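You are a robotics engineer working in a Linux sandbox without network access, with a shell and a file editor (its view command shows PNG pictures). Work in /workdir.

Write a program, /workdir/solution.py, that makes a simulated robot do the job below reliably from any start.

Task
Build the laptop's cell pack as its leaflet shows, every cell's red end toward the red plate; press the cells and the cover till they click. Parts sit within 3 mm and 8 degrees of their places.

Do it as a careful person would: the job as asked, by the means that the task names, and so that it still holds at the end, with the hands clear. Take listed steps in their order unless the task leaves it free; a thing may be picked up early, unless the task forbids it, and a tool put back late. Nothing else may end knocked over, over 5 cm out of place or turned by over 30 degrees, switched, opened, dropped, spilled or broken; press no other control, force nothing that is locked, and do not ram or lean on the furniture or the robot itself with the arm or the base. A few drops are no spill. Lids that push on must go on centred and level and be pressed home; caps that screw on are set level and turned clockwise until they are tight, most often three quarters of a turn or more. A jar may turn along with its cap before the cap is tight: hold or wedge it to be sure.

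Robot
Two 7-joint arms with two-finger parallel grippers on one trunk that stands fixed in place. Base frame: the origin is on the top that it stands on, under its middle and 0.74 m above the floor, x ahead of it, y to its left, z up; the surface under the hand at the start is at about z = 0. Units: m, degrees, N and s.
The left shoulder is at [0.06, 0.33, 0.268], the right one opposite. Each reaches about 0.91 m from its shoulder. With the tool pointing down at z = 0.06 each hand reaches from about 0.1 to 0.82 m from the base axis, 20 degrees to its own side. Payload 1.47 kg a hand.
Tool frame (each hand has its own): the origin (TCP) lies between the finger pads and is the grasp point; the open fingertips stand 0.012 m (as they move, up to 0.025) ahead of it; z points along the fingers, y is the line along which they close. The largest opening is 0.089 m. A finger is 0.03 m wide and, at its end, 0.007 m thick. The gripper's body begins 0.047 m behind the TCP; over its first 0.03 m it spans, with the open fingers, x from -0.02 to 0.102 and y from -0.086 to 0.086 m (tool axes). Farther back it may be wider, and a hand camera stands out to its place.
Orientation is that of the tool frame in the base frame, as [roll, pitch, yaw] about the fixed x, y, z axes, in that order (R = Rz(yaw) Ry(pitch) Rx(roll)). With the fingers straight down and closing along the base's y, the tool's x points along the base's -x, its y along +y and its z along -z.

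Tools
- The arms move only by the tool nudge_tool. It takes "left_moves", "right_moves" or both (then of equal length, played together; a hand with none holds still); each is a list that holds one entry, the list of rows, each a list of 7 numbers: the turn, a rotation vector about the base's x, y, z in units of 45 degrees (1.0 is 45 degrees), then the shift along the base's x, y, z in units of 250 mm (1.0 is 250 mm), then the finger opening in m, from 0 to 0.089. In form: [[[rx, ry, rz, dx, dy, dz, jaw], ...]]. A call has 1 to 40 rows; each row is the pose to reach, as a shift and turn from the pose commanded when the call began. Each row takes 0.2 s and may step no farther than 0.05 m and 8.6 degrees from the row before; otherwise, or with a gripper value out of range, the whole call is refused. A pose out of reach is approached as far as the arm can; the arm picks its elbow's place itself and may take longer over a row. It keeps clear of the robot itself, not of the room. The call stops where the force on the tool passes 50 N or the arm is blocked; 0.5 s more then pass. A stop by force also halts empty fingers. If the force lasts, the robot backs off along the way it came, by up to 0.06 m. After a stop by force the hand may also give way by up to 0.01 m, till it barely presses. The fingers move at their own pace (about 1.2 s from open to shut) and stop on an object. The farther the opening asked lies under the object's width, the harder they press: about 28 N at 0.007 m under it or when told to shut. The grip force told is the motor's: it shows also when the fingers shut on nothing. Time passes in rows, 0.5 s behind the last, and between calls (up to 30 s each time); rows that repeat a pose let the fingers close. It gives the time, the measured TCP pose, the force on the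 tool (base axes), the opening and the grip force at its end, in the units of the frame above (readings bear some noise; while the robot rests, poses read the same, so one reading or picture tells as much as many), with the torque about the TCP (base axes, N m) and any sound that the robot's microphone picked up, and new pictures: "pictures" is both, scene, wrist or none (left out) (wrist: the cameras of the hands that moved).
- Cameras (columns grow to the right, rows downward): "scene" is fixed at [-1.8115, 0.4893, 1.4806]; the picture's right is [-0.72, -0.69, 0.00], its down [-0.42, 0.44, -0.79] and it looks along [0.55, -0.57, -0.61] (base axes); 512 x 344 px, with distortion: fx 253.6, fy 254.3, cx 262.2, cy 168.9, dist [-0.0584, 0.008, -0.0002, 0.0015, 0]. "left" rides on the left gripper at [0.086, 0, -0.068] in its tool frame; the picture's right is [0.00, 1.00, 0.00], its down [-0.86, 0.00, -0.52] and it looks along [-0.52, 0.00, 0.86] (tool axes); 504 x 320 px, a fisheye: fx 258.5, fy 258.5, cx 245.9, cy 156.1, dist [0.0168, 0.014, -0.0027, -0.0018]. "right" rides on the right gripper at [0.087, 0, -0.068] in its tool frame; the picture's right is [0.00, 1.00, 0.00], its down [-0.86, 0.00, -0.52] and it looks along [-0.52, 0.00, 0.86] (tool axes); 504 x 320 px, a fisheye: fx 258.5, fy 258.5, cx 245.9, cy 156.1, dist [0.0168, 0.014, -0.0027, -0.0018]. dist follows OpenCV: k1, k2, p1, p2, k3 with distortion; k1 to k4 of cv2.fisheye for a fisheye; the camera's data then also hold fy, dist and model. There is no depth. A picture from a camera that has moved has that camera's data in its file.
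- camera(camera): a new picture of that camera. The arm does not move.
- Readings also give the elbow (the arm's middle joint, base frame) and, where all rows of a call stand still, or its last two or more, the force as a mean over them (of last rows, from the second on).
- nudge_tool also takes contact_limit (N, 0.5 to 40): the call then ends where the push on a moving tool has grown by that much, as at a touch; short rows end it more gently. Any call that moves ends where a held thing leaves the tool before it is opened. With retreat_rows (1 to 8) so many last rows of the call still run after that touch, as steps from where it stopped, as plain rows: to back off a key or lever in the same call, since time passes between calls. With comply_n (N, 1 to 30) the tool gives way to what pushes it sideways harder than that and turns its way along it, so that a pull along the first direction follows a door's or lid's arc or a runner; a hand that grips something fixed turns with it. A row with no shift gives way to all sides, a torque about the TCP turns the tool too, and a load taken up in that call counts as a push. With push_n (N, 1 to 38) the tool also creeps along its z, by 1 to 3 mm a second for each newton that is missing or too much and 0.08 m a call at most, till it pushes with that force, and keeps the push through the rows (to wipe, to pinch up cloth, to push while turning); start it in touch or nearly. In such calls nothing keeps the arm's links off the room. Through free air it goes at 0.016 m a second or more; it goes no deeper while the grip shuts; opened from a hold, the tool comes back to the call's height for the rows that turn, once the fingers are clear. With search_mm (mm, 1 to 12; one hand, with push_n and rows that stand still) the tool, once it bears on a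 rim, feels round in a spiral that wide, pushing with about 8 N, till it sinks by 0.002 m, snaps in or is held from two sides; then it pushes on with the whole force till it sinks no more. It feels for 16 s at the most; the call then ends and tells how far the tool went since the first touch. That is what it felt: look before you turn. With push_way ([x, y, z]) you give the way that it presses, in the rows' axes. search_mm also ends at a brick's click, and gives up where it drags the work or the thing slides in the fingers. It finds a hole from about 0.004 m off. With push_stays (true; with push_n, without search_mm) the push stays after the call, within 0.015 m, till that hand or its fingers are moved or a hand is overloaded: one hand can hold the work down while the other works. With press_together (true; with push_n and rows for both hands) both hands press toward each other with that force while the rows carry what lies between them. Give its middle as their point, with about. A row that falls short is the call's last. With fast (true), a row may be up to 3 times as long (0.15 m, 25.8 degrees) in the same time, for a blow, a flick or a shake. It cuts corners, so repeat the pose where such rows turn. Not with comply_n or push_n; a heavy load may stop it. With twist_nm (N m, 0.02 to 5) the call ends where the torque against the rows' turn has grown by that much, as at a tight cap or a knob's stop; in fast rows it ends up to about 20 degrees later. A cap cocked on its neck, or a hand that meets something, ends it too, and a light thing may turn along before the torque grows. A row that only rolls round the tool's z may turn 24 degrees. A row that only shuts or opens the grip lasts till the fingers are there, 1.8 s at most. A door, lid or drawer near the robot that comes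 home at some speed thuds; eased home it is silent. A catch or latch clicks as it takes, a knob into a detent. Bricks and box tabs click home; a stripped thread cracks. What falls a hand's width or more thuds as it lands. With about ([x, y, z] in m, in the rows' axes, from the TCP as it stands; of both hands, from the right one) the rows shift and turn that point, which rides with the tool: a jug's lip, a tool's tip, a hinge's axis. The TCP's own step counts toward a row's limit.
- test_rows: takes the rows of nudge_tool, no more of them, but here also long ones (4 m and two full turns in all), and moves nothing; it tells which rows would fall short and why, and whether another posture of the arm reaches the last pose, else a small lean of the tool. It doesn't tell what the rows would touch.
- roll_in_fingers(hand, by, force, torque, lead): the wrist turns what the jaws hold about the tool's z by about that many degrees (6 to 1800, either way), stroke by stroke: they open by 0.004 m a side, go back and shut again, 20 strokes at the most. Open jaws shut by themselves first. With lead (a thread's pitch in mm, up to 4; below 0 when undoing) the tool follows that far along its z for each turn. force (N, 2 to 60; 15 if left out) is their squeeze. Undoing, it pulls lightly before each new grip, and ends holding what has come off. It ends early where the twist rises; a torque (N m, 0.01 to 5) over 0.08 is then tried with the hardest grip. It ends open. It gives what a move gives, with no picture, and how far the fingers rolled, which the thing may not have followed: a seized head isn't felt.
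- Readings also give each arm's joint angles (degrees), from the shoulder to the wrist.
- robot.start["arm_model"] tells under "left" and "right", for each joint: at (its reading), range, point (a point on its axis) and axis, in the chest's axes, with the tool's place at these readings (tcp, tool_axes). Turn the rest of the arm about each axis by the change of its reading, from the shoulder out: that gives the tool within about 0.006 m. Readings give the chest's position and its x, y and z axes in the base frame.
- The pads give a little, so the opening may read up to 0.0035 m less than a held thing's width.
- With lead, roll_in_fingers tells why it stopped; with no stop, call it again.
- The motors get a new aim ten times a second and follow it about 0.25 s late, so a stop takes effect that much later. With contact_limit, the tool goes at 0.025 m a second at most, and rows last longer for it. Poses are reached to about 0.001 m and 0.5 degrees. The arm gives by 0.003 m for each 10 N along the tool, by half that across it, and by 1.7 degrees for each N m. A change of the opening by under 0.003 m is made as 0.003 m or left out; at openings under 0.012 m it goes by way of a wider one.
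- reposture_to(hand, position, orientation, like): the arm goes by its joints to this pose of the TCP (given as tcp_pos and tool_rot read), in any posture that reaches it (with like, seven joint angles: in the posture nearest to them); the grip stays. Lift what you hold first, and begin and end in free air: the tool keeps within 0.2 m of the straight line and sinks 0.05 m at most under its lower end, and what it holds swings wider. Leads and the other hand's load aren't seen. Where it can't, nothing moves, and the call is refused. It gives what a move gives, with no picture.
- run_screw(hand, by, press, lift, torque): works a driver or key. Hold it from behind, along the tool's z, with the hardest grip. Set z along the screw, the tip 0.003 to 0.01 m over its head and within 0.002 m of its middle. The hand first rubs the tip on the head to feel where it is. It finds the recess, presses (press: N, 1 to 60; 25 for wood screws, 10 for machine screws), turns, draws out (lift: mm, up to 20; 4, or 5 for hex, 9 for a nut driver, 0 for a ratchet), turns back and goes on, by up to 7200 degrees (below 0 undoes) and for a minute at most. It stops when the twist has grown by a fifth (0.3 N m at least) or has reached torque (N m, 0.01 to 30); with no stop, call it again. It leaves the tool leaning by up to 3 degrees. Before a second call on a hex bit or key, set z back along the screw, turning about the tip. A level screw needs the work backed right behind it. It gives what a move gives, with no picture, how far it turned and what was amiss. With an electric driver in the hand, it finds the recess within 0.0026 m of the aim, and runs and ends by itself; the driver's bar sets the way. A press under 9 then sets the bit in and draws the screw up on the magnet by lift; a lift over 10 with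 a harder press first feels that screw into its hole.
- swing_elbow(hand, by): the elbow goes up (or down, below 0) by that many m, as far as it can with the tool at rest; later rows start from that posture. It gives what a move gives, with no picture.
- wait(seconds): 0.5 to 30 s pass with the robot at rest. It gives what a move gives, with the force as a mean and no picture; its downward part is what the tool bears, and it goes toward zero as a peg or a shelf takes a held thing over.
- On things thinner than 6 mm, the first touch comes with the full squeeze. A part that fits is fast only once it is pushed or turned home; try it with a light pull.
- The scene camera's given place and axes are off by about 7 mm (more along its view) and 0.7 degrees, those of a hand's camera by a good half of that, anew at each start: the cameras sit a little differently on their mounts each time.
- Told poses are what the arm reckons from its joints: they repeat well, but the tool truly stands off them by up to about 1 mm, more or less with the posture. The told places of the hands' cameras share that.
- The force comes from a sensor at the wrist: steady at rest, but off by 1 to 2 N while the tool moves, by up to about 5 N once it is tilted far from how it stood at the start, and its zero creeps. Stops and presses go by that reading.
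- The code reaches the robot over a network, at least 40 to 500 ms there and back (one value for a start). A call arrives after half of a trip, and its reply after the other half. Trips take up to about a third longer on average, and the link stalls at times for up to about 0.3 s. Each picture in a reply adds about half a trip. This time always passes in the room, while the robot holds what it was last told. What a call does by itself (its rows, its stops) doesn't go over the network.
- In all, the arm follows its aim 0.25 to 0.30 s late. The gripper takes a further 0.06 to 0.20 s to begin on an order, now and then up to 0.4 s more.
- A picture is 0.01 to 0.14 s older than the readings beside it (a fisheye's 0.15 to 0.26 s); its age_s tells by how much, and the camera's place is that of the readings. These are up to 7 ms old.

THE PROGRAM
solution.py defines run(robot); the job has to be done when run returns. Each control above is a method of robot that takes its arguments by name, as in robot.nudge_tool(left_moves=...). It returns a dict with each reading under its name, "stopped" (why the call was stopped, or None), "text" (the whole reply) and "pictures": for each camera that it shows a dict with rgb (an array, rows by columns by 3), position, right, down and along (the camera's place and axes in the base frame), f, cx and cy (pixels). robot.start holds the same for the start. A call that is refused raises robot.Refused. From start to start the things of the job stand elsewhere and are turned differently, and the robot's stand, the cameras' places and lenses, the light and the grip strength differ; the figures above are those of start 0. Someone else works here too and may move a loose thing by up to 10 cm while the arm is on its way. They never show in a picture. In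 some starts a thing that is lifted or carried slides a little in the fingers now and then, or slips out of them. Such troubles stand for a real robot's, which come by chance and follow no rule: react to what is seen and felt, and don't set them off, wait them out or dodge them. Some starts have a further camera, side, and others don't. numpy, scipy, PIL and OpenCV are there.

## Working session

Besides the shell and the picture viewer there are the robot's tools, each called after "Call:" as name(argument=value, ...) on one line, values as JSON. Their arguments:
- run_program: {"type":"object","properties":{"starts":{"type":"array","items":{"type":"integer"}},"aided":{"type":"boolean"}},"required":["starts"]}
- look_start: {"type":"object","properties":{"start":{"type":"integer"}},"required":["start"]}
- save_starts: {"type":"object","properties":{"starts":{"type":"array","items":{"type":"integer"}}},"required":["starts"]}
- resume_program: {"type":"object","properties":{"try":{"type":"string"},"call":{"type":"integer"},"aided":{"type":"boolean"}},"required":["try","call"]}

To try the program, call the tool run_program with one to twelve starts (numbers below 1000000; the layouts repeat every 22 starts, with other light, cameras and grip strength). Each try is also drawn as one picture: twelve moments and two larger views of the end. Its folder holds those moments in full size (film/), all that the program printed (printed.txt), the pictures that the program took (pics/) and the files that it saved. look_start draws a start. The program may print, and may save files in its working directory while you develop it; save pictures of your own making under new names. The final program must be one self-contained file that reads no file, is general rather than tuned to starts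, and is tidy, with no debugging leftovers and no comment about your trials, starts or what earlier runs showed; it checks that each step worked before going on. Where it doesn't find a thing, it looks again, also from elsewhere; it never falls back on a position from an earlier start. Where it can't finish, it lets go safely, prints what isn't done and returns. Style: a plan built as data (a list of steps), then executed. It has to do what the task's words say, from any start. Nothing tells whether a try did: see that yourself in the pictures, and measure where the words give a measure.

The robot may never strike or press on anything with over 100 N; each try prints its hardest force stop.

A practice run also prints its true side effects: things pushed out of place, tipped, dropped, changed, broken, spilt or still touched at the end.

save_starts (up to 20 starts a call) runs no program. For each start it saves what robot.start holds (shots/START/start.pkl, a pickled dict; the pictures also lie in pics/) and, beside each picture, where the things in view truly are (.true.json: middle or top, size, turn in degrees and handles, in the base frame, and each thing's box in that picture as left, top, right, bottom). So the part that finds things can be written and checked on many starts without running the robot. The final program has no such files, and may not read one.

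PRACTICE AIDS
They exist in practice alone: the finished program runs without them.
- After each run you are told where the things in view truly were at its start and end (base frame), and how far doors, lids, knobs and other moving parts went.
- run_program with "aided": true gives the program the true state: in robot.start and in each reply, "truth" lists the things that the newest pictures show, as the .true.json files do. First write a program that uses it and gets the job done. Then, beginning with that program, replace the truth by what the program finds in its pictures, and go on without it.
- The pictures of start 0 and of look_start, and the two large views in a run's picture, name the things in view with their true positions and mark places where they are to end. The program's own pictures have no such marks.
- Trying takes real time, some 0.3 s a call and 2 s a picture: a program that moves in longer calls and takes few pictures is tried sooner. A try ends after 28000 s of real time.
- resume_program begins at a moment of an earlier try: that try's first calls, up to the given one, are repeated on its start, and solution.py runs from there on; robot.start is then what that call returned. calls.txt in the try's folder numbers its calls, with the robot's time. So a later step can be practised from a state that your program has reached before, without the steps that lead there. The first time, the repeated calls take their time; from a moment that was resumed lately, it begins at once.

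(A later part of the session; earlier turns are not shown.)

```bash
cd /workdir && sed -n 283,382p src/i_job.py; cat dev/hook.py; cat dev/main.py
```

```text
            way = self.choose(None, [part], 2.5)
            return bool(way) and squarely_held(way[0].hold) and way[0].opening > part.kind.size[1] * MM + 6 * MM
        return bool(self.choose(step if part.kind is step.kind else None, [part], 10))

    def stopover(self, step, arm, part, hold):
        """A visit that lays a part down; for a step, at a place that leads on."""
        for place, laid in self.resting_places(arm, part, hold):
            put = self.visit_holding(arm, part.kind, hold, place @ inverse(hold))
            if put and (not step or put.cost < 5 and self.leads_on(step, laid)):
                return put
        return None

    def way_to_take(self, step, parts):
        """A grasp and its visits that lead to the seat, or else to a stopover; with ever less room if need be."""
        ready = all(part.kind is step.kind for part in parts)
        for leeway in LEEWAYS:
            self.body.leeway = leeway
            way = self.choose(step, parts) if ready else None
            if way:
                return way
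            way = self.choose(None, parts)
            if way and self.stopover(step if ready else None, way[1].arm, way[0].part, way[0].hold):
                return way
        return None

    # -- handling

    def lift_hands(self):
        for arm in self.body.arms:
            arm.lift()

    def home_in(self, arm, grasp, visit):
        """Looks at a part from ever closer; gives the tool's pose for the grasp."""
        part, views = grasp.part, [arm.look()]
        while True:
            before = part.place
            for each in filter(None, (part.base, part)):
                if not self.bench.track(each, views[-2:]) and not self.bench.track(each, views[-1:]):
                    raise self.bench.missed(each)
            tool = part.place @ grasp.tool
            shift, turn = difference(visit.tool, tool)
            if np.linalg.norm(shift) > 0.012 or np.linalg.norm(turn) > 0.25:
                part.failures.clear()
                raise Trouble(f'the {part.kind.name} has moved')
            if len(views) > 2 or len(views) > 1 and distance(before, part.place) < 2 * MM:
                return tool
            views.append(arm.look(raised(tool, 0.032)))

    def take(self, grasp, visit, *later):
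        arm, part = visit.arm, grasp.part
        part.failures.append((arm, grasp.tool))
        arm.go_above(visit, *later)
        arm.grip(grasp.opening)
        tool = self.home_in(arm, grasp, visit)
        arm.move(raised(tool, 0.02))
        flat = part.kind in LYING.values()
        touched = arm.feel(raised(tool, -2 * MM), 2.0) if flat else arm.feel(tool, 4.0, 3 * MM)
        if arm.tool[2, 3] > tool[2, 3] + 2.5 * MM:
            raise Trouble(f'the fingers do not get down beside the {part.kind.name}')
        if flat and touched:
            arm.push(PINCH_PUSH * GIVE)
        arm.grip(max(span(part.kind, grasp.hold) * MM - SQUEEZE, 0))
        if not arm.grips(part.kind, grasp.hold):
            arm.grip(grasp.opening)
            if part.kind.thin and not part.base:
                arm.lift()
                self.bench.recover(part)
            raise Trouble(f'the {part.kind.name} is not between the fingers')
        arm.held, arm.hold = part, gripped(inverse(arm.tool) @ part.place)
        part.failures.clear()
        arm.move(raised(arm.tool, 0.015), 5 * MM)
        arm.move(raised(tool, RISE))

    def shove(self, part):
        """Moves a fallen part with the shut fingers to where they have more room beside it."""
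        visits = self.choose_shove(part)
        if not visits:
            return
        first, last = visits
        arm = first.arm
        arm.go_above(first, last)
        arm.barred.append(first.tool)
        arm.grip(0.0)
        arm.move(raised(first.tool, 0.02))
        if arm.feel(raised(first.tool, -3 * MM), 2.0):
            arm.push(2 * GIVE)
        start = arm.tool
        arm.feel(pose(*difference(first.tool, last.tool)[0]) @ arm.aim, 18.0, 4 * MM)
        part.place = pose(*difference(start, arm.tool)[0]) @ part.place
        arm.lift()

    def check_grip(self, arm):
        if not arm.holds:
            raise Trouble(f'the {arm.held.kind.name} has slipped out')

    def measure_hold(self, arm, view):
        """Sees whether the held part has slid in the fingers."""
        kind, place = arm.held.kind, arm.tool @ arm.hold
        bare = copy(view)
        bare.load = []


# ================================================================ development hook
import pickle, time, traceback, builtins
np.set_printoptions(precision=2, suppress=True, linewidth=200)
_log = open('log.txt', 'w'); SHOTS = []; TAG = ['']; T0 = time.process_time(); TRUTH = {}
def note(*a): builtins.print(*a, file=_log, flush=True)
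def ps(m): return '(%.1f %.1f %.1f|%.1f)' % (*m[:3, 3] * 1e3, heading(m))
def things(r):
    t = r.get('truth')
    return (t['things'] if isinstance(t, dict) else t) or []
class Spy:
    def __init__(s, robot): s.r = robot; s.start = robot.start; s.Refused = robot.Refused; s.n = 0; s.last = robot.start
    def __getattr__(s, name):
        def call(**k):
            s.n += 1
            try: r = getattr(s.r, name)(**k)
            except s.Refused as e:
                note(f'#{s.n} {name} REFUSED', e, np.round(k['like']) if 'like' in k else ''); raise
            if name == 'test_rows':
                note(f'#{s.n} test', r['text'][:300]); return r
            s.last = r
            h = k.get('hand') or ('left' if 'left_moves' in k else 'right')
            x = ''
            if name == 'reposture_to': x = 'J%s off %.0f' % (np.round(r[h + '_joint angles']).astype(int), abs(np.array(k['like']) - r[h + '_joint angles']).max())
            elif name == 'nudge_tool':
                w = np.array(k[h + '_moves'][0]); x = 'd%s r%.1f n%d%s%s' % (w[-1, 3:6] * 250, np.linalg.norm(w[-1, :3]) * 45, len(w), ' lim%g' % k['contact_limit'] if 'contact_limit' in k else '', ' PIC%d' % len(SHOTS) if 'pictures' in k else '')
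            note(f"  #{s.n} t{r['time_s']:.0f} {name[:3]} {h[0]} {x} -> {np.array(r[h + '_tcp_pos']) * 1e3} g{r[h + '_finger_gap'] * 1e3:.1f} F{np.array(r[h + '_force'])}", r.get('heard') or '', 'STOP ' + r['stopped'][:150] if r['stopped'] else '')
            if r['stopped'] and 'as much as was asked' not in r['stopped']: note('!! STOP', s.n, r['stopped'][:200])
            return r
        return call
_view = Arm.view
def view_(self, picture):
    v = _view(self, picture); v.n = len(SHOTS); v.truth = things(self.body.reply)
    SHOTS.append(dict(pic={**picture, 'rgb': cv2.imencode('.png', picture['rgb'])[1]}, tool=self.tool, mount=self.mount.copy(), gap=self.gap, hand=self.side, tag=TAG[0], truth=v.truth,
                      held=self.held and self.held.kind.name, hold=self.hold, call=self.body.robot.n, joints=[a.joints for a in self.body.arms]))
    return v
Arm.view = view_
def guarded(main):
    def run(robot):
        try: main(Spy(robot))
        except Exception:
            note(traceback.format_exc()); print('CRASH', traceback.format_exc()[-600:])
        finally:
            note('cpu %.0f' % (time.process_time() - T0)); pickle.dump(SHOTS, open('shots.pkl', 'wb'))
    return run
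NAMES = {'cell rest': 'cell rest', 'shell': 'shell', 'cover': 'cover', 'cell': 'lithium', 'plate rack': 'plate rack', 'board rack': 'board rack', 'guard board': 'guard', 'red plate': 'red con', 'black plate': 'black con', 'white plate': 'white con'}
def versus(kind, place, view):
    ts = [t for t in getattr(view, 'truth', []) if NAMES.get(kind.name, '?') in t['name'] and 'centre' in t]
    if not ts: return ''
    t = min(ts, key=lambda t: np.linalg.norm(place[:3, 3] - t['centre']))
    d = place[:3, :3].T @ (place[:3, 3] - t['centre']) * 1e3
    a = (heading(place) - t['yaw'] - (90 if 'plate' in kind.name and 'rack' not in kind.name else 0) + 180) % 360 - 180
    return 'ERR[%.1f %.1f %.1f|%.1f] tilt%s' % (*d[:2], 0 if kind.paint == 'pink' or kind is SHELL else d[2], a, t['tilt'])
def spy(cls, name, after=None, before=None):
    f = getattr(cls, name)
    def g(self, *a, **k):
        if before: before(self, *a, **k)
        try: r = f(self, *a, **k)
        except Trouble as e:
            if not hasattr(e, 'seen'): note('!! TROUBLE in', name, ':', e); e.seen = 1
            raise
        if after: after(r, self, *a, **k)
        return r
    setattr(cls, name, g)
LAST = []
_fit = fit
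def fit(views, shape, guess, slack, reaches=(8, 4, 2, 2), covers=()):
    r = _fit(views, shape, guess, slack, reaches, covers); LAST.append(r); return r
def fits():
    s = ' '.join('%.2f' % r.match for r in LAST[-6:]); LAST.clear(); return s
def tag(t): TAG[0] = t
spy(Bench, 'track', lambda r, s, p, v, *a: note('   track', p.kind.name, r, ps(p.place), 'p%.1f' % -np.degrees(p.place[2, 0]), versus(p.kind, p.place, v[-1]), fits()))
spy(Bench, 'register', lambda r, s, k, v: note('   register', k.name, [ps(p.place) for p in s.every(k)], fits() and ''))
spy(Bench, 'calibrate_on', lambda r, s, a, p: note('   calibrated', a.side, p.kind.name, r, (inverse(CAMERA_MOUNT) @ a.mount)[:3, 3] * 1e3, np.degrees(difference(CAMERA_MOUNT, a.mount)[1]), ps(p.place), fits()), lambda s, a, p: tag('cal'))
spy(Room, 'find_stands', lambda r, s, v: note('   room', s.walls, [ps(p) for p in s.stands]))
spy(Job, 'advance', None, lambda s, st: (note('== STEP', st.name, 'cpu %.0f' % (time.process_time() - T0)), tag(st.name)))
spy(Job, 'take', None, lambda s, g, v, *l: note(' take', g.part.kind.name, ps(g.part.place), v.arm.side, 'grasp', ps(g.tool), 'lean %.0f %.0f' % tuple(np.degrees(g.tool[2, :2])), 'open %.0f' % (g.opening * 1e3), 'cost %.1f %.1f' % (g.cost, v.cost), ['%.1f' % x.cost for x in l]))
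def rel(a, b): d = inverse(a) @ b; return '[%.1f %.1f %.1f|p%.1f y%.1f]' % (*d[:3, 3] * 1e3, -np.degrees(d[2, 0]), heading(d))
OLD = [0]
spy(Job, 'measure_hold', lambda r, s, a, v: note('   hold', a.held.kind.name, 'CHANGED' * (not np.allclose(OLD[0], a.tool @ a.hold)), rel(OLD[0], a.tool @ a.hold), fits()), lambda s, a, v: OLD.__setitem__(0, a.tool @ a.hold))
LASTV = lambda: type('V', (), dict(truth=SHOTS[-1]['truth']))
spy(Job, 'line_up', lambda r, s, a, *_: note('   book', a.held.kind.name, versus(a.held.kind, a.tool @ a.hold, LASTV())))
spy(Job, 'reach_over', lambda r, s, *a: note('   over', r[0].side, ps(r[1]), 'lean %.0f' % np.degrees(np.arccos(min(1, -r[1][2, 2])))))
spy(Arm, 'wiggle', lambda r, s: note('   wiggled', ps(s.tool)))
for n in ('insert', 'draw_out', 'press_home', 'lay_down', 'withdraw'): spy(Job, n, None, lambda s, *a, n=n: note(' ' + n))
for n in ('find_plates', 'find_board'): spy(Bench, n, lambda r, s, rack: note('   racked', [(p.kind.name, ps(p.local)) for p in s.parts if p.base is rack]))
for n in ('recover', 'search'): spy(Bench, n, None, lambda s, *a, n=n: note(' ' + n))
for n in ('travel', 'park', 'move', 'feel'): spy(Arm, n)
spy(Job, 'fetch', lambda r, s, st: s.body.leeway and note('!! leeway', s.body.leeway))
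spy(Bench, 'roomy_place', lambda r, s: note('   roomy', ps(s.shell.place), ps(r)))
def near_truth(kind, place):
    ts = [t for s in SHOTS[-3:] for t in s['truth'] if NAMES.get(kind.name, '?') in t['name'] and 'centre' in t]
    if not ts: return ''
    t = min(ts, key=lambda t: np.linalg.norm(place[:3, 3] - t['centre']))
    return 'ERR%s tilt%s' % ((place[:3, 3] - t['centre']) * 1e3, t['tilt'])
def tilt(m): return np.degrees(np.arccos(np.clip(m[2, 2], -1, 1)))
def tl(p): return 't%.0f' % tilt(p)
spy(Bench, 'stray_fits', lambda r, s, k, v, m, reach: note('   strays', [x.n for x in v], ' | '.join('%.2f m%.2f %s %s' % (a, f.match, ps(f.place), tl(f.place)) for a, f in r[:1] + [e for e in r if distance(e[1].place, r[0][1].place) > .02][:2]), fits() and ''))
def aspect(k): return 'lying' if k in LYING.values() else 'inverted' if k is INVERTED_BOARD else 'leaning' if k.proper else 'standing'
spy(Bench, 'stray_part', lambda r, s, k, v, p: note('!! stray', k.name, aspect(r.kind), ps(r.place), tl(r.place), 'raw z%.1f' % (p[2, 3] * 1e3), near_truth(k, r.place)))
for n in ('upend', 'shove'): spy(Job, n, None, lambda s, *a, n=n: note(' ' + n))
_sf = Bench.stray_fits
def sf(self, kind, views, middle, reach):
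    SHOTS[-1].setdefault('stray', []).append(dict(kind=kind.name, views=[v.n for v in views], middle=middle, reach=reach, stands=self.body.room.stands, parts=[(p.kind.name, p.place) for p in self.parts if not p.kind.proper]))
    return _sf(self, kind, views, middle, reach)
Bench.stray_fits = sf
def traced(name):
    f = getattr(Job, name)
    def g(self, *a):
        try: return f(self, *a)
        except Trouble: raise
        except Exception: note('!! CRASH', traceback.format_exc()); raise
    setattr(Job, name, g)
traced('prepare'); traced('carry_out')
run = guarded(run)
```

```bash
cd /workdir && cat tools/seats.py; for r in runs/051_*; do echo $r; python3 tools/seats.py $(basename $r) | tail -8; done
```

```text
# seats.py RUN: true poses of thin parts in the shell's frame, whenever they change
import sys; sys.path.insert(0,'/workdir/tools')
from vis import *
S=shots(sys.argv[1]); last={}; shell=None
for n,s in enumerate(S):
    for t in s['truth']:
        if 'lower battery' in t['name']: shell=tpose(t)
    for t in s['truth']:
        if shell is not None and ('contact plate' in t['name'] or 'guard' in t['name']) and 'centre' in t:
            p=(inverse(shell)@tpose(t))[:3,3]*1e3; p[2]+=6
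            if abs(p[0])<115 and abs(p[1])<30 and p[2]<20:
                k=(t['name'][:5],int(round(p[0]/34.5)))
                if k not in last or np.linalg.norm(last[k]-p)>1.6: last[k]=p; print(n,'#%d'%s['call'],s['tag'],k[0],p.round(1),'yaw',(t['yaw']-heading(shell)+90)%180-90,'tilt',t['tilt'])
runs/051_start47
26 #64 red plate red c [103.3  -1.5  11. ] yaw 0.0 tilt 0
32 #93 black plate black [-104.3   -3.4   11. ] yaw 0.0 tilt 0
37 #118 first white plate white [34.9 -1.4 11. ] yaw 0.0 tilt 0
42 #140 second white plate white [-34.1  -2.6  11. ] yaw 0.0 tilt 0
48 #174 guard board green [ 0.2 23.3 12. ] yaw 0.0 tilt 0
79 #358 cover black [-102.9   -1.7   11. ] yaw 0.0 tilt 0
runs/051_start49
31 #89 black plate black [-102.6   -1.5   11. ] yaw 0.0 tilt 0
36 #111 first white plate white [34.6 -2.8 11. ] yaw 0.0 tilt 0
140 #394 second white plate white [-34.2  -0.2  11. ] yaw 0.0 tilt 0
145 #422 guard board white [-34.   -2.2  11. ] yaw 0.0 tilt 0
145 #422 guard board green [ 0.2 23.2 12. ] yaw 0.0 tilt 0
150 #444 cell 1 white [34.4 -0.8 11. ] yaw 0.0 tilt 0
150 #444 cell 1 red c [103.8  -0.4  11. ] yaw 0.0 tilt 0
181 #605 cell 6 black [-104.6   -1.8   11. ] yaw 0.0 tilt 0
runs/051_start54
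39 #99 red plate red c [103.   -1.6  11. ] yaw 0.0 tilt 0
44 #126 black plate black [-104.2   -3.4   11. ] yaw -1.0 tilt 0
49 #151 first white plate white [34.  -1.2 11. ] yaw 0.0 tilt 0
54 #174 second white plate white [-35.1  -2.8  11. ] yaw 0.0 tilt 0
60 #209 guard board green [-0.2 24.  12. ] yaw 0.0 tilt 0
runs/051_start55
26 #64 red plate red c [103.1  -2.4  11. ] yaw 0.0 tilt 0
31 #89 black plate black [-104.    -1.6   11. ] yaw 0.0 tilt 0
36 #114 first white plate white [34.1 -2.8 11. ] yaw 0.0 tilt 0
41 #136 second white plate white [-34.   -1.2  11. ] yaw 0.0 tilt 0
46 #163 guard board green [-0.9 25.  12. ] yaw 0.0 tilt 0
61 #241 cell 3 green [-0.8 23.  12. ] yaw 0.0 tilt 0
runs/051_start56
26 #64 red plate red c [103.   -1.8  11. ] yaw 0.0 tilt 0
31 #86 black plate black [-104.    -1.2   11. ] yaw 0.0 tilt 0
36 #108 first white plate white [35.  -0.6 11. ] yaw 0.0 tilt 0
41 #130 second white plate white [-34.   -2.4  11. ] yaw 0.0 tilt 0
47 #166 guard board green [ 0.4 24.  12. ] yaw 0.0 tilt 0
64 #263 cell 4 white [34.  -2.6 11. ] yaw 1.0 tilt 0
runs/051_start57
56 #213 cell 1 red c [103.1  -2.9  11. ] yaw 0.0 tilt 0
66 #265 cell 3 black [-104.4   -0.7   11. ] yaw 0.0 tilt 0
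66 #265 cell 3 white [34.4 -0.4 11. ] yaw 0.0 tilt 0
66 #265 cell 3 red c [103.4   0.8  11. ] yaw 0.0 tilt 0
81 #362 cell 6 black [-104.4    1.1   11. ] yaw -1.0 tilt 0
81 #362 cell 6 red c [103.4  -1.   11. ] yaw 0.0 tilt 0
82 #374 cover black [-104.4   -0.7   11. ] yaw 0.0 tilt 0
82 #374 cover red c [103.4   0.8  11. ] yaw 1.0 tilt 0
```

```bash
cd /workdir && sed -n 185,470p runs/051_start49/log.txt | grep -v '^  #' | cut -c1-200
```

```text
   track plate rack True (402.8 163.4 0.0|99.2) p-0.0 ERR[-0.6 0.3 0.0|-179.8] tilt0 0.98
   track white plate True (394.1 222.6 13.8|9.0) p-0.0 ERR[1.0 -0.6 -0.2|-0.0] tilt0 0.84
   track plate rack True (402.8 163.4 0.0|99.2) p-0.0 ERR[-0.6 0.3 0.0|-179.8] tilt0 0.99
   track white plate True (394.1 222.5 13.8|9.0) p-0.0 ERR[1.0 -0.7 -0.2|0.0] tilt0 0.85
!! STOP 128 stopped in row 1 (left hand): the held thing left the tool; the commanded pose is now the measured one
!! TROUBLE in move : the left hand was stopped in row 1 (left hand): the held thing left the tool; the commanded pose is now the measured one
 recover
   strays [39, 40, 41] 0.12 m0.57 (391.4 225.6 16.7|9.1) t51 | 0.04 m0.41 (412.0 224.2 12.2|9.1) t168 
   strays [39, 40, 41, 42, 43] 0.11 m0.54 (391.2 225.6 16.3|9.1) t46 
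== STEP second white plate cpu 32
   strays [44, 45, 46] 0.11 m0.50 (392.9 220.8 13.3|8.7) t9 
   strays [44, 45, 46, 47, 48] 0.12 m0.51 (392.7 223.2 14.8|9.2) t29 
   track plate rack True (403.0 162.8 0.0|99.2) p-0.0 ERR[-0.2 0.0 0.0|-179.8] tilt0 1.00
!! stray white plate leaning (392.7 223.2 13.2|-170.8) t29 raw z14.8 ERR[-0.33  2.23 -0.75] tilt12
 take white plate (392.7 223.2 13.2|-170.8) left grasp (0.0 -8.5 24.3|180.0) lean -0 28 open 21 cost 0.0 0.1 []
   track white plate False (392.7 223.2 13.2|-170.8) p0.4 ERR[-0.0 -1.6 -1.7|-179.8] tilt12 0.41
   track white plate False (392.7 223.2 13.2|-170.8) p0.4 ERR[-0.0 -1.6 -1.7|-179.8] tilt12 0.41
 recover
   strays [50, 51, 52] 0.13 m0.53 (393.8 216.8 14.7|9.2) t22 | 0.03 m0.35 (376.1 204.1 5.7|-80.6) t90 
   strays [50, 51, 52, 53, 54] 0.11 m0.57 (392.6 225.2 16.6|9.4) t47 | 0.02 m0.31 (377.4 194.5 5.7|99.3) t90 | 0.01 m0.22 (374.5 197.8 8.5|-80.6) t0 
!! TROUBLE in take : the white plate is not where it was
== STEP second white plate cpu 39
   strays [55, 56, 57] 0.27 m0.75 (393.2 216.0 14.5|9.0) t25 
   strays [55, 56, 57, 58, 59] 0.16 m0.58 (393.3 216.0 14.8|9.1) t26 
   track plate rack True (403.0 162.8 0.0|99.1) p-0.0 ERR[-0.2 0.0 0.0|-179.9] tilt0 1.00
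!! stray white plate leaning (393.3 216.0 13.3|9.1) t26 raw z14.8 ERR[ 0.25 -5.02 -0.69] tilt12
 take white plate (393.3 216.0 13.3|9.1) left grasp (0.0 -7.8 24.7|-0.0) lean -0 -25 open 21 cost 0.0 0.6 []
   track white plate False (393.3 216.0 13.3|9.1) p0.2 ERR[-0.5 -4.2 -2.8|0.1] tilt12 0.37
   track white plate False (393.3 216.0 13.3|9.1) p0.2 ERR[-0.5 -4.2 -2.8|0.1] tilt12 0.37
 recover
   strays [61, 62, 63] 0.12 m0.58 (391.6 226.1 17.1|9.1) t55 
   strays [61, 62, 63, 64, 65] 0.11 m0.56 (391.4 225.5 16.5|9.3) t47 
   track plate rack True (402.9 163.0 0.0|99.1) p-0.0 ERR[-0.0 0.1 0.0|-179.9] tilt0 1.00
!! stray white plate lying (391.4 225.5 16.5|-170.7) t43 raw z16.5 ERR[-1.59  4.54  2.51] tilt12
!! TROUBLE in take : the white plate is not where it was
== STEP second white plate cpu 45
 take white plate (391.4 225.5 16.5|-170.7) left grasp (-0.2 17.3 18.4|-90.0) lean 39 -0 open 55 cost 1.0 0.1 []
   track white plate False (391.4 225.5 16.5|-170.7) p0.4 ERR[0.8 -1.7 5.1|-179.7] tilt12 0.38
   track white plate False (391.4 225.5 16.5|-170.7) p0.4 ERR[0.8 -1.7 5.1|-179.7] tilt12 0.38
 recover
   strays [67, 68, 69] 0.12 m0.55 (385.4 216.2 13.8|9.4) t14 
   strays [67, 68, 69, 70, 71] 0.14 m0.57 (392.7 222.3 14.3|9.3) t20 | 0.02 m0.24 (377.7 216.8 30.8|9.3) t0 
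   track plate rack True (403.1 162.9 0.0|99.2) p-0.0 ERR[-0.1 -0.1 0.0|-179.8] tilt0 1.00
!! stray white plate leaning (392.7 222.3 13.6|-170.7) t20 raw z14.3 ERR[-0.32  1.27 -0.35] tilt12
!! TROUBLE in take : the white plate is not where it was
== STEP second white plate cpu 50
 take white plate (392.7 222.3 13.6|-170.7) left grasp (0.0 -6.2 25.4|180.0) lean -0 20 open 21 cost 0.0 0.1 []
   track white plate False (392.7 222.3 13.6|-170.7) p0.5 ERR[0.1 -1.1 -0.8|-179.7] tilt12 0.40
   track white plate False (392.7 222.3 13.6|-170.7) p0.5 ERR[0.1 -1.1 -0.8|-179.7] tilt12 0.40
 recover
   strays [73, 74, 75] 0.13 m0.55 (393.3 217.4 13.8|9.3) t14 | 0.01 m0.21 (368.1 196.2 4.3|-80.2) t30 
   strays [73, 74, 75, 76, 77] 0.10 m0.48 (393.4 217.5 14.1|9.4) t15 | 0.03 m0.37 (376.1 203.3 5.7|-80.7) t90 
!! TROUBLE in take : the white plate is not where it was
== STEP second white plate cpu 54
   strays [78, 79, 80] 0.31 m0.79 (393.7 216.3 14.7|9.1) t24 | 0.04 m0.41 (414.9 219.6 14.6|9.1) t23 
   strays [78, 79, 80, 81, 82] 0.08 m0.42 (392.7 219.3 30.8|9.1) t0 | 0.02 m0.32 (415.5 219.7 14.4|8.9) t25 
   strays [83, 84, 85] 0.20 m0.65 (391.9 224.3 15.2|9.2) t36 
   strays [83, 84, 85, 86, 87] 0.16 m0.59 (392.3 224.7 16.3|9.4) t42 
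   track plate rack True (402.7 163.3 0.0|99.1) p-0.0 ERR[0.3 0.3 0.0|-179.9] tilt0 1.00
!! stray white plate leaning (392.3 224.7 16.3|-170.6) t42 raw z16.3 ERR[-0.73  3.74  2.31] tilt12
 take white plate (392.3 224.7 16.3|-170.6) right grasp (0.0 -11.9 21.9|-0.0) lean -0 -39 open 21 cost 0.0 1.7 []
   track white plate False (392.3 224.7 16.3|-170.6) p0.3 ERR[0.1 -4.4 -0.9|-179.6] tilt12 0.43
   track white plate False (392.3 224.7 16.3|-170.6) p0.3 ERR[0.1 -4.4 -0.9|-179.6] tilt12 0.43
 recover
   strays [89, 90, 91] 0.14 m0.56 (394.4 215.6 15.4|9.0) t32 | 0.01 m0.21 (374.2 200.5 8.7|-80.2) t0 | 0.01 m0.24 (378.4 174.1 8.5|99.2) t0 
   strays [89, 90, 91, 92, 93] 0.08 m0.41 (392.3 219.5 13.3|9.2) t0 | 0.00 m0.08 (369.5 202.7 5.8|97.1) t90 
!! TROUBLE in take : the white plate is not where it was
== STEP second white plate cpu 64
   strays [94, 95, 96] 0.25 m0.73 (395.3 216.2 14.0|8.9) t25 | 0.02 m0.36 (369.5 211.7 12.9|9.4) t154 
   strays [94, 95, 96, 97, 98] 0.09 m0.44 (393.0 219.6 13.4|9.1) t0 | 0.01 m0.20 (380.1 217.1 29.8|8.8) t0 | 0.01 m0.26 (377.8 216.9 30.6|8.9) t0 
   strays [99, 100, 101] 0.16 m0.61 (392.1 224.4 14.8|9.3) t36 
   strays [99, 100, 101, 102, 103] 0.12 m0.51 (392.3 224.6 16.2|9.5) t42 
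   track plate rack True (402.7 163.1 0.0|99.1) p-0.0 ERR[0.1 0.3 0.0|-179.9] tilt0 0.98
!! stray white plate leaning (392.3 224.6 16.2|-170.5) t42 raw z16.2 ERR[-0.73  3.58  2.21] tilt12
 take white plate (392.3 224.6 16.2|-170.5) right grasp (0.0 -11.9 21.9|180.0) lean -0 38 open 21 cost 0.0 2.2 []
   track white plate False (392.3 224.6 16.2|-170.5) p0.5 ERR[0.1 -4.2 -0.8|-179.5] tilt12 0.40
   track white plate False (392.3 224.6 16.2|-170.5) p0.5 ERR[0.1 -4.2 -0.8|-179.5] tilt12 0.40
 recover
   strays [105, 106, 107] 0.13 m0.54 (392.9 217.2 13.3|9.1) t16 | 0.03 m0.37 (376.5 200.3 5.7|99.6) t90 
   strays [105, 106, 107, 108, 109] 0.10 m0.48 (392.4 222.3 14.6|9.2) t22 | 0.03 m0.36 (376.7 200.2 5.7|99.4) t90 | 0.03 m0.36 (376.8 200.2 5.7|-80.6) t90 
!! TROUBLE in take : the white plate is not where it was
== STEP second white plate cpu 73
   strays [110, 111, 112] 0.25 m0.71 (393.1 216.1 14.8|9.1) t26 | 0.05 m0.39 (405.5 226.5 32.7|13.9) t154 | 0.03 m0.38 (418.0 220.1 14.9|9.3) t24 
   strays [110, 111, 112, 113, 114] 0.09 m0.42 (392.8 219.6 13.3|9.0) t0 
   strays [115, 116, 117] 0.29 m0.75 (391.4 224.3 15.4|9.3) t37 | 0.05 m0.46 (414.1 218.0 28.6|9.1) t144 | 0.02 m0.34 (378.5 201.3 12.1|-81.1) t90 
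```

```bash
cd /workdir && cat tools/vis.py; cat src/d_vision.py src/e_shapes.py
```

```text
import sys; sys.path.insert(0,'/workdir/dev')
from lib import *
import pickle,glob,time
np.set_printoptions(precision=2,suppress=True,linewidth=170)
def tool_of(p,r):
    m=np.eye(4); m[:3,:3]=Rotation.from_euler('xyz',r,degrees=True).as_matrix(); m[:3,3]=p; return m
def he_mount(x):
    m=CAMERA_MOUNT@small_move([0,0,0,*x[3:6]]); m[:3,3]+=np.array(x[:3])*MM; return m
def ps(m): return '(%.1f %.1f %.1f|%.1f)' % (*m[:3, 3] * 1e3, heading(m))
def shots(r): return pickle.load(open(glob.glob(f'/workdir/runs/*{r}/shots.pkl')[-1] if '_' in r else r,'rb'))
def vw(s,mount=None):
    pic={**s['pic'],'rgb':cv2.imdecode(s['pic']['rgb'],1)}
    v=View(pic,s['tool'],s['mount'] if mount is None else mount,[(hand_shape(s['gap']),s['tool'])]); v.s=s; return v
def tpose(t): return pose(*t['centre'],yaw=t['yaw'])
def img(view,k=1,g=.7):
    return cv2.resize((255*np.clip(view.rgb[...,::-1]/255,0,1)**g).astype(np.uint8),None,fx=k,fy=k,interpolation=cv2.INTER_CUBIC if k>=1 else cv2.INTER_AREA)
def draw(view,items,k=2,crop=None,g=.7,rot=True):
    im=img(view,k,g); allp=[]
    for shape,place,covers in items:
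        e=find_edges(view,shape,place,2,covers); px=view.pixels(carried(place,e.points)); m=e.misses(place); allp.append(px)
        for p,c,d in zip(px,e.clear,m):
            cv2.circle(im,tuple(int(round(v*16)) for v in (p+.5)*k-.5),14,(0,255,255) if c and abs(d)<1 else (255,0,255),-1,cv2.LINE_AA,4)
    if crop:
        p=np.vstack(allp); c=(p.min(0)+p.max(0))/2*k if len(p) else np.zeros(2)
        im=cv2.getRectSubPix(im,crop,(float(round(c[0])),float(round(c[1]))))
    return im[::-1,::-1].copy() if rot else im
def grid(ims,cols,f='/workdir/tmp/m.png'):
    h=max(i.shape[0] for i in ims); w=max(i.shape[1] for i in ims); M=np.zeros((-(-len(ims)//cols)*h,cols*w,3),np.uint8)
    for k,i in enumerate(ims): M[k//cols*h:k//cols*h+i.shape[0],k%cols*w:k%cols*w+i.shape[1]]=i
    cv2.imwrite(f,M)
def label(im,t):
    im=np.ascontiguousarray(im); cv2.putText(im,t,(3,14),0,.45,(0,0,0),3); cv2.putText(im,t,(3,14),0,.45,(255,255,255),1); return im
# ---------------------------------------------------------------- pictures

TABLE_COLOUR = np.array([48.0, 90.0, 90.0], np.float32)
CAMERA_MOUNT = pose(0.0865, 0, -0.0685, pitch=-31.13) @ pose(yaw=90)

# For each paint: the mixes of red, green and blue in which it stands out, and the least step that counts as an edge.
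PAINTS = {'green': ([(0, 1, -1)], 10), 'red': ([(1, -1.2, 0)], 18), 'pink': ([(1, -1, 0)], 18),
          'white': ([(0.1, 0.5, 0.4)], 22), 'case': ([(0.75, -0.5, -0.5)], 7),
          'black': ([(-0.33, -0.33, -0.33), (1.5, -1, -1)], 14),
          'front strip': ([(0.1, 0.5, 0.4)], 18), 'rear strip': ([(0.1, 0.5, 0.4)], 18)}


def ramp(values, low, high):
    return np.clip((values - low) / (high - low), 0, 1)


def sample(image, pixels):
    pixels = pixels.astype(np.float32)
    return cv2.remap(image, pixels[..., 0], pixels[..., 1], cv2.INTER_LINEAR, borderMode=cv2.BORDER_REPLICATE)


class View:
    """A picture of a hand's camera, its colours balanced by the table's."""

    def __init__(self, picture, tool, mount, covers=(), load=()):
        self.tool, self.mount = tool, mount
        self.covers, self.load = list(covers), list(load)
        self.focal = np.array([picture['f'], picture['fy']])
        self.centre = np.array([picture['cx'], picture['cy']])
        self.lens = np.r_[1.0, picture['dist']]
        rgb = picture['rgb'].astype(np.float32)
        red, green, blue = cv2.split(cv2.GaussianBlur(rgb, (0, 0), 1.5))
        table = (green > 1.3 * red) & (blue > 1.25 * red) & (blue > 0.8 * green) & (green > 25)
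        self.rgb = rgb * (TABLE_COLOUR / np.median(rgb[table], 0) if table.sum() > 500 else 1.0)
        self.size = np.array(rgb.shape[1::-1])

    @property
    def camera(self):
        return self.tool @ self.mount

    def pixels(self, points, camera=None):
        seen = carried(inverse(self.camera if camera is None else camera), points)
        off_axis = np.maximum(np.hypot(seen[..., 0], seen[..., 1]), 1e-9)
        angle = np.minimum(np.arctan2(off_axis, seen[..., 2]), 1.45)
        scale = angle * np.polyval(self.lens[::-1], angle ** 2) / off_axis
        return self.centre + self.focal * seen[..., :2] * scale[..., None]

    def shows(self, points, border=6):
        """Which points lie in the picture with nothing of the robot in front of them."""
        pixels = self.pixels(points)
        shown = ((pixels > border) & (pixels < self.size - border)).all(-1)
        shown &= np.linalg.norm(pixels - self.centre, axis=-1) < 0.55 * self.size[0]
        for shape, place in self.covers + self.load:
            shown[shown] = ~shape.hides(place, self.camera[:3, 3], points[shown])
        return shown

    def share(self, colour, points):
        """How much of a colour the picture has at these points; not a number where too few are seen."""
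        shown = self.shows(points)
        if shown.mean() < 0.4:
            return np.nan
        return sample(self.classes[colour], self.pixels(points[shown])[None]).mean()

    def lightness(self, points):
        return sample(self.rgb, self.pixels(points)[None])[..., 1:].mean()

    @cached_property
    def classes(self):
        """How much each pixel looks like each of the job's colours, from 0 to 1."""
        red, green, blue = cv2.split(np.log(cv2.GaussianBlur(self.rgb, (0, 0), 0.7) + 3))
        warm, cold, light = red - green, blue - green, green - np.log(TABLE_COLOUR[1])
        grey = ramp(abs(warm), 0.32, 0.18) * ramp(abs(cold + 0.04), 0.3, 0.2)
        return {'table': ramp(warm, -0.25, -0.42) * ramp(cold, -0.28, -0.16),
                'green': ramp(warm, -0.15, -0.4) * ramp(cold, -0.16, -0.3),
                'red': ramp(warm - cold, 0.35, 0.6) * ramp(warm, 0.15, 0.4),
                'pink': ramp(warm, 0.15, 0.28) * ramp(warm - cold, 0.6, 0.45) * ramp(cold, -0.08, 0.0),
                'white': grey * ramp(light, 0.15, 0.45),
                'dark': ramp(warm, -0.42, -0.25) * ramp(light, 0.0, -0.35),
                'black': ramp(warm, -0.45, -0.28) * ramp(warm, 0.3, 0.15) * ramp(light, 0.15, -0.1),
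                'pale': ramp(warm, -0.4, -0.25) * ramp(warm, 0.25, 0.12) * ramp(light, -0.15, 0.2),
                'dim': ramp(light, 0.05, -0.6)}


# ---------------------------------------------------------------- shapes, and fitting them to pictures

class Solid:
    """A convex body. With a paint, its outline is looked for; without one, it only hides what lies behind it."""

    def __init__(self, corners, paint=None, spacing=2.5 * MM):
        hull = ConvexHull(corners)
        self.corners, self.paint, self.spacing, self.faces = corners, paint, spacing, hull.equations
        self.planes = np.unique(hull.equations.round(9), axis=0)
        points, directions, faces = [], [], []
        for face, k in product(range(len(hull.simplices)) if paint else (), range(3)):
            other = hull.neighbors[face, k]
            if face < other and not np.allclose(self.faces[face], self.faces[other], atol=1e-7):
                start, end = corners[np.delete(hull.simplices[face], k)]
                length = np.linalg.norm(end - start)
                count = int(np.ceil(length / spacing)) if length > 0.3 * MM else 0
                for share in (np.arange(count) + 0.5) / max(count, 1):
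                    points.append(start + share * (end - start))
                    directions.append((end - start) / length)
                    faces.append((face, other))
        self.points, self.directions, self.sides = np.array(points), np.array(directions), np.array(faces)

    def outline(self, eye):
        """Points on the outline as seen from the eye, the outline's direction there and the way out of it."""
        facing = (self.faces[:, :3] @ eye + self.faces[:, 3] > 0)[self.sides]
        on = facing[:, 0] != facing[:, 1]
        outward = unit(np.cross(self.directions[on], self.points[on] - eye))
        outward *= np.sign(((self.points[on] - self.corners.mean(0)) * outward).sum(1, keepdims=True))
        return self.points[on], self.directions[on], outward

    def gaps(self, points):
        return (points @ self.planes[:, :3].T + self.planes[:, 3]).max(-1)

    def moved(self, place):
        return Solid(carried(place, self.corners), self.paint, self.spacing)

    def hides(self, eye, points, grown=0.0):
        at_eye = self.planes[:, :3] @ eye + self.planes[:, 3] - grown
        at_points = points @ self.planes[:, :3].T + self.planes[:, 3] - grown
        with np.errstate(divide='ignore', invalid='ignore'):
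            crossing = at_eye / (at_eye - at_points)
        enters = np.where((at_eye > 0) & (at_points <= 0), crossing, 0.0).max(-1)
        leaves = np.where((at_eye <= 0) & (at_points > 0), crossing, 1.0).min(-1)
        return (enters < leaves) & ~((at_eye > 0) & (at_points > 0)).any(-1)


class Shape:
    """Solids that move as one. The shell's case is open at the top, and does not hide what lies in it."""

    def __init__(self, *solids, margin=1.2 * MM):
        self.solids, self.margin = solids, margin

    def hides(self, place, eye, points):
        eye, points = carried(inverse(place), eye), carried(inverse(place), points)
        return np.any([solid.hides(eye, points, self.margin) for solid in self.solids], 0)

    def outline(self, eye):
        found = []
        for solid in (solid for solid in self.solids if solid.paint):
            points, directions, outward = solid.outline(eye)
            toward, beside = unit(eye - points), points + 0.6 * MM * outward
            clear = np.ones(len(points), bool)
            for other in self.solids:
                if other is not solid and (other.paint != 'case' or solid.paint == 'case'):
                    clear &= ~other.hides(eye, points + 0.3 * MM * toward, -0.05 * MM)
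                    if other.paint is None:
                        clear &= ~other.hides(eye, beside + 0.3 * MM * toward, 0.1 * MM)
                    elif other.paint == solid.paint:
                        clear &= ~other.hides(eye, 2 * beside - eye, 0.1 * MM)
            found.append((points[clear], directions[clear], outward[clear], np.full(clear.sum(), solid.paint)))
        return [np.concatenate(column) for column in zip(*found)]


@dataclass
class Edges:
    """Outline points of a shape, and the edges that a picture has across them."""
    view: View
    points: np.ndarray
    normals: np.ndarray
    found: np.ndarray
    clear: np.ndarray

    def misses(self, place, camera=None):
        return ((self.view.pixels(carried(place, self.points), camera) - self.found) * self.normals).sum(1)


def find_edges(view, shape, place, reach, covers=()):
    """Looks for edges of the right paint within so many pixels of the shape's outline."""
    eye = view.camera[:3, 3]
    points, directions, outward, paints = shape.outline(carried(inverse(place), eye))
    shown = view.shows(carried(place, points))
    for cover, cover_place in covers:
        shown &= ~cover.hides(cover_place, eye, carried(place, points))
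    points, directions, outward, paints = points[shown], directions[shown], outward[shown], paints[shown]
    pixels = view.pixels(carried(place, points))
    if not len(points):
        return Edges(view, points, pixels, pixels, shown[shown])
    along = unit(view.pixels(carried(place, points + MM * directions)) - pixels)
    normals = along[:, ::-1] * [1, -1]
    normals *= np.sign(((view.pixels(carried(place, points + MM * outward)) - pixels) * normals).sum(1))[:, None]
    offsets = np.arange(-reach - 1.5, reach + 1.6, 0.5)
    across = pixels[:, None] + offsets[:, None] * normals[:, None]
    steps = np.zeros((len(points), len(offsets) - 4))
    for paint in set(paints):
        mine, (mixes, least) = paints == paint, PAINTS[paint]
        colours = sum(sample(view.rgb, across[mine] + k * along[mine, None]) for k in (-1.2, 0, 1.2)) / 3
        profile = colours @ np.transpose(mixes)
        steps[mine] = (profile[:, :-4] + profile[:, 1:-3] - profile[:, 3:-1] - profile[:, 4:]).max(-1) / least
    offsets = offsets[2:-2]
    peaks = (steps[:, 1:-1] >= steps[:, :-2]) & (steps[:, 1:-1] > steps[:, 2:])
    best = (peaks * np.maximum(steps[:, 1:-1], 0) / (1 + (offsets[1:-1] / reach) ** 2)).argmax(1) + 1
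    rows = np.arange(len(points))
    before, peak, after = (steps[rows, best + k] for k in (-1, 0, 1))
    offset = offsets[best] + 0.25 * np.clip((after - before) / np.maximum(2 * peak - before - after, 1e-6), -1, 1)
    return Edges(view, points, normals, pixels + offset[:, None] * normals, peaks[rows, best - 1] & (peak > 1))


def solve(misses, start, slack, scale):
    """Robust least squares. The unknowns are expected within their slack of zero; scale is an ordinary miss."""
    values, free = np.array(start, float), np.flatnonzero(slack)
    firmness = 1 / np.asarray(slack, float)[free] ** 2
    missed = misses(values)
    slopes = np.stack([(misses(values + 0.01 * np.eye(len(values))[k]) - missed) / 0.01 for k in free], 1)
    step = np.zeros(len(free))
    for _ in range(6):
        weights = 1 / (1 + ((missed + slopes @ step) / scale) ** 2) ** 2 / max(1.0, scale) ** 2
        normal = slopes.T @ (slopes * weights[:, None]) + np.diag(firmness)
        step = -np.linalg.solve(normal, slopes.T @ (weights * missed) + firmness * values[free])
    values[free] += step
    return values


@dataclass
class Fit:
    place: np.ndarray
    match: float


def fit(views, shape, guess, slack, reaches=(8, 4, 2, 2), covers=()):
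    """Moves a shape from the guess till its outline lies on the pictures' edges. The slack is in mm and degrees."""
    values, slack = np.zeros(7), np.r_[slack, 0.3]
    for reach in reaches:
        edges = [find_edges(view, shape, guess @ small_move(values[:6]), reach, covers) for view in views]

        def misses(trial):
            place = guess @ small_move(trial[:6])
            return np.concatenate([each.misses(place)[each.clear] for each in edges]) + trial[6]

        values = solve(misses, values, slack, 0.5 * reach)
    count = sum(len(each.points) for each in edges)
    return Fit(guess @ small_move(values[:6]), (abs(misses(values)) < 1.0).sum() / max(count, 25))


def agreement(views, shape, place):
    """The share of a shape's outline that lies on the pictures' edges."""
    edges = [find_edges(view, shape, place, 2) for view in views]
    on = np.concatenate([each.clear & (abs(each.misses(place)) < 1.0) for each in edges])
    return on.sum() / max(len(on), 25)


def adjust_mount(views, shape, places, anchor):
    """The camera's true mount, from pictures of one thing whose place in each is known roughly; and the worst match."""
    mount, values = views[0].mount, np.zeros(13)
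    slack = [4, 4, 4, 0.8, 0.8, 0.8, 20, 20, 0, 0, 0, 10, 0.3]
    for scale in (8, 2, 1, 1, 1):
        edges = [find_edges(view, shape, place, 2) for view, place in zip(views, places)]

        def misses(trial):
            moved, place = mount @ small_move(trial[:6]), anchor @ small_move(trial[6:12])
            return [each.misses(place, each.view.tool @ moved)[each.clear] + trial[12] for each in edges]

        values = solve(lambda trial: np.concatenate(misses(trial)), values, slack, scale)
        if scale == 1:
            to_seen = mount @ inverse(mount @ small_move(values[:6]))
            places = [view.tool @ to_seen @ inverse(view.tool) @ anchor @ small_move(values[6:12]) for view in views]
    matches = [(abs(missed) < 1).sum() / max(len(each.points), 25) for missed, each in zip(misses(values), edges)]
    return mount @ small_move(values[:6]), anchor @ small_move(values[6:12]), min(matches)


def disc(x, radius):
    """A ring of corners about the x axis; in mm."""
    angles = np.arange(24) * np.pi / 12
    return np.stack([np.full(24, x), radius * np.cos(angles), radius * np.sin(angles)], 1) * MM


def slab(half_length, half_width, zs, corner):
    """The corners of a flat box with cut-off upright edges; in mm."""
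    return np.vstack([box((-half_length, half_length), (corner - half_width, half_width - corner), zs),
                      box((corner - half_length, half_length - corner), (-half_width, half_width), zs)])


def hand_shape(gap):
    """What the fingers and the gripper's body hide, in the tool's frame."""
    tip, half = fingertip(gap) / MM, gap / MM / 2
    solids = [Solid(box((-36, 36), (-50, 50), (-60, -49)))]
    for way in (1, -1):
        solids += [Solid(box((-15, 15), (way * half, way * (half + 7)), (tip - 14, tip))),
                   Solid(box((-15, 15), (way * half, way * (half + 12)), (tip - 45, tip - 13))),
                   Solid(np.vstack([box((-15, 15), (way * (half + 1), way * (half + 15)), (tip - 46, tip - 38)),
                                    box((-15, 15), (way * (half + 1), way * (half + 48)), (tip - 76, tip - 68))]))]
    return Shape(*solids)


# ---------------------------------------------------------------- the things on the table

@dataclass(eq=False)
class Kind:
    """A kind of thing, its length along x. The pattern lists (colour, is it there, xs, ys) as seen from above at
    the level; size and pattern are in mm. A fit that matches as well as trusted is not questioned. A thing that
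    has fallen over counts as a kind of its own, whose proper kind is the upright one."""
    name: str
    size: tuple
    shape: Shape
    height: float = 0.0
    pattern: tuple = ()
    level: float = 0.0
    yaws: range = range(0)
    trusted: float = 0.62
    count: int = 1
    proper: 'Kind' = None

    @property
    def upright(self):
        return self.proper or self

    @property
    def thin(self):
        return min(self.size) < 3

    @property
    def paint(self):
        return self.shape.solids[0].paint

    @cached_property
    def opaque(self):
        return Shape(*(solid for solid in self.shape.solids if solid.paint != 'case'), margin=0.5 * MM)

    @cached_property
    def blocks(self):
        """The lower and the upper corners of boxes that cover it."""
        corners = [solid.corners for solid in self.opaque.solids]
        return np.array([each.min(0) for each in corners]), np.array([each.max(0) for each in corners])

    @cached_property
    def hull(self):
        return Solid(np.vstack([solid.corners for solid in self.shape.solids]))

    def balls(self, place):
        radius = np.hypot(*sorted(self.size)[:2]) / 2 * MM if self is not COVER else 0.016
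        reach = np.maximum(np.array(self.size[:2]) / 2 * MM - 0.7 * radius, 0)
        spots = [np.linspace(-each, each, 1 + int(np.ceil(each / radius))) for each in reach]
        return tuple((*middle, radius) for middle in carried(place, np.array(list(product(*spots, [0.0])))))


@dataclass(eq=False)
class Part:
    """A thing on the table, or in a rack or the shell: its pose is then kept in that base's frame."""
    kind: Kind
    local: np.ndarray
    base: 'Part' = None
    failures: list = field(default_factory=list)

    @property
    def place(self):
        return self.base.place @ self.local if self.base else self.local

    @place.setter
    def place(self, place):
        self.local = inverse(self.base.place) @ place if self.base else place

    def gaps(self, points):
        return self.kind.hull.gaps(carried(inverse(self.place), points))


def rim(colour, length, width, beyond):
    """Pattern rows that ask for another colour beyond each side of a rectangle."""
    along, across = np.linspace(-0.4, 0.4, 4) * length, (-width / 4, width / 4)
    return tuple(row for way in (1, -1) for row in ((colour, False, along, (way * (width / 2 + beyond),)),
                                                    (colour, False, (way * (length / 2 + beyond),), across)))


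def shell_solids():
    solids = [Solid(slab(108.3, 28.95, (0, 4.7), 1), 'case', 4 * MM),
              Solid(box((-106.7, 106.7), (-26.8, 26.8), (4.6, 11.5)), 'case', 4 * MM)]
    solids += [Solid(box((-101.5, 101.5), (y - 1.2, y + 1.2), (2, 11))) for y in (20.2, -2, -24.2)]
    solids += [Solid(box((-106, 106), (y - 0.6, y + 0.6), (2, 11.4))) for y in (-26, 26)]
    solids += [Solid(box((x - 0.7, x + 0.7), (-26.7, 26.7), (2, 11.4))) for x in (-106, 106)]
    return solids


def mark_solids():
    """The red squares with a white plus on the shell's floor."""
    solids = []
    for x, y in product((-51, 18, 87), (-11.9, 10.3)):
        middle = np.array([x, y, 2.2]) * MM
        solids += [Solid(middle + box((-5.4, 5.4), (-5.7, 5.7), (-0.03, -0.02)), 'red'),
                   Solid(middle + box((-4, 4), (-0.96, 0.96), (-0.01, 0)), 'white', 1.5 * MM),
                   Solid(middle + box((-0.96, 0.96), (-4, 4), (-0.01, 0)), 'white', 1.5 * MM)]
    return solids


def strip_solids():
    """The bright strip on each face of a plate: two discs and a bar."""
    for y, paint in ((-1.37, 'front strip'), (1.36, 'rear strip')):
        ends = np.vstack([carried(pose(yaw=90), disc(y + thick, 4.4)) for thick in (0, 0.01)])
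        yield from (Solid(ends + [x * MM, 0, 0], paint, 1.5 * MM) for x in (-11.1, 11.1))
        yield Solid(box((-11, 11), (y, y + 0.01), (-1.7, 1.7)), paint)


SHELL = Kind('shell', (218, 58, 12), Shape(*shell_solids()), level=8, yaws=range(0, 180, 4),
             pattern=(('dark', True, range(-100, 101, 25), (-24, 24)), ('table', False, (-102, 102), (-20, 0, 20)),
                      ('white', False, (-48, -16, 0, 16, 48), (-13, 13)), *rim('dark', 218, 58, 9)))
COVER = Kind('cover', (218, 58, 20), Shape(Solid(box((-109, 109), (-29, 29), (-10, 9.9))),
                                           Solid(box((-52, 52), (-19, 19), (10, 10.05)), 'white', 1.5 * MM)),
             10 * MM, level=18, yaws=range(0, 180, 4), trusted=0.9,
             pattern=(('dark', True, (-100, -80, -62), (-22, 0, 22)), ('dark', True, (62, 80, 100), (-22, 0, 22)),
                      ('white', True, (-48, -25, 0, 25, 48), (-14, 14)), *rim('white', 218, 58, 8)))
CELL = Kind('cell', (65, 18.4, 18.4),
            Shape(Solid(np.vstack([disc(-32.5, 8.8), disc(-32.1, 9.2), disc(21.9, 9.2)]), 'green'),
                  Solid(np.vstack([disc(21.9, 9.2), disc(32.1, 9.2), disc(32.5, 8.8)]), 'red')),
            9.2 * MM, level=10, yaws=range(0, 360, 10), trusted=0.8, count=6,
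            pattern=(('green', True, (-26, -16, -6), (-4, 4)), ('green', True, (4, 14), (-4, 4)),
                     ('red', True, (27,), (-3, 3)), ('green', False, (-20, 0, 15), (-16, 16)),
                     ('green', False, (-44, 30), (0,)), ('white', False, (-20, 0, 20), (-16, 16))))
PLATES = {paint: Kind(f'{paint} plate', (47, 2.8, 17.6),
                      Shape(Solid(box((-23.45, 23.45), (-1.35, 1.35), (-8.8, 8.8)), paint, 1.5 * MM)), 8.8 * MM,
                      count=2 if paint == 'white' else 1)
          for paint in ('red', 'black', 'white')}
BOARD = Kind('guard board', (96, 2, 18), Shape(Solid(box((-48, 48), (-0.9, 0.9), (-9, 9)), 'green', 2 * MM)), 9 * MM)
THIN = (*PLATES.values(), BOARD)
# The black plate does not stand out against the shell, but its strip does.
FACES = {kind: Shape(*kind.shape.solids, *(strip_solids() if kind.paint == 'black' else ())) for kind in THIN}
LYING = {kind: replace(kind, size=(kind.size[0], kind.size[2], kind.size[1]), height=kind.size[1] * MM / 2, proper=kind,
                       shape=Shape(*(solid.moved(inverse(ON_SIDE)) for solid in FACES[kind].solids))) for kind in THIN}
LEANING = {kind: replace(kind, proper=kind) for kind in THIN}
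INVERTED_BOARD = replace(BOARD, proper=BOARD)
SLOTS = (-60, -20, 20, 60)
PLATE_RACK = Kind('plate rack', (150, 60, 4),
                  Shape(Solid(slab(75, 30, (0, 4.7), 3.5), 'pink', 4 * MM),
                        *(Solid(box((x - 4, x + 4), (-14, 14), (4.7, 11))) for x in SLOTS)),
                  level=4, yaws=range(0, 180, 5),
                  pattern=(('pink', True, (-70, -40, 0, 40, 70), (-25, 25)), ('table', False, (-70, 0, 70), (-25, 25)),
                           *rim('pink', 150, 60, 6)))
BOARD_RACK = Kind('board rack', (120, 44, 4),
                  Shape(Solid(slab(60, 22.2, (0, 4.7), 3.5), 'pink', 4 * MM),
                        *(Solid(box((x - 7, x + 7), (-4, 4), (4.7, 11))) for x in (-34, 34))),
                  level=4, yaws=range(0, 180, 5),
                  pattern=(('pink', True, (-55, -28, 0, 28, 55), (-17, 17)), ('table', False, (-55, 0, 55), (-17, 17)),
                           *rim('pink', 120, 44, 6)))
CELL_REST = Kind('cell rest', (140, 80, 4),
                 Shape(Solid(slab(70, 40, (0, 4), 3.5), 'pink', 4 * MM),
                       *(Solid(box((x - 10, x + 10), (-22, 22), (4, 7))) for x in (-50, 0, 50))),
                 level=4, yaws=range(0, 180, 5), count=2,
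                 pattern=(('pink', True, (-65, -25, 25, 65), (-35, 35)), ('table', False, (-65, 0, 65), (-35, 35)),
                          *rim('pink', 140, 80, 6)))
STAND = Kind('stand', (420, 193, 265),
             Shape(Solid(np.vstack([box((-212, 212), (0, 195), (-50, 0)), box((-212, 212), (135, 140), (265,))]))),
             yaws=range(-130, -49, 2),
             pattern=(('white', True, range(-200, 201, 40), (8,)), ('table', True, range(-200, 201, 40), (-6,)),
                      ('table', True, (-225, 225), (0,)), ('white', True, (-198, 198), (10,))))
```

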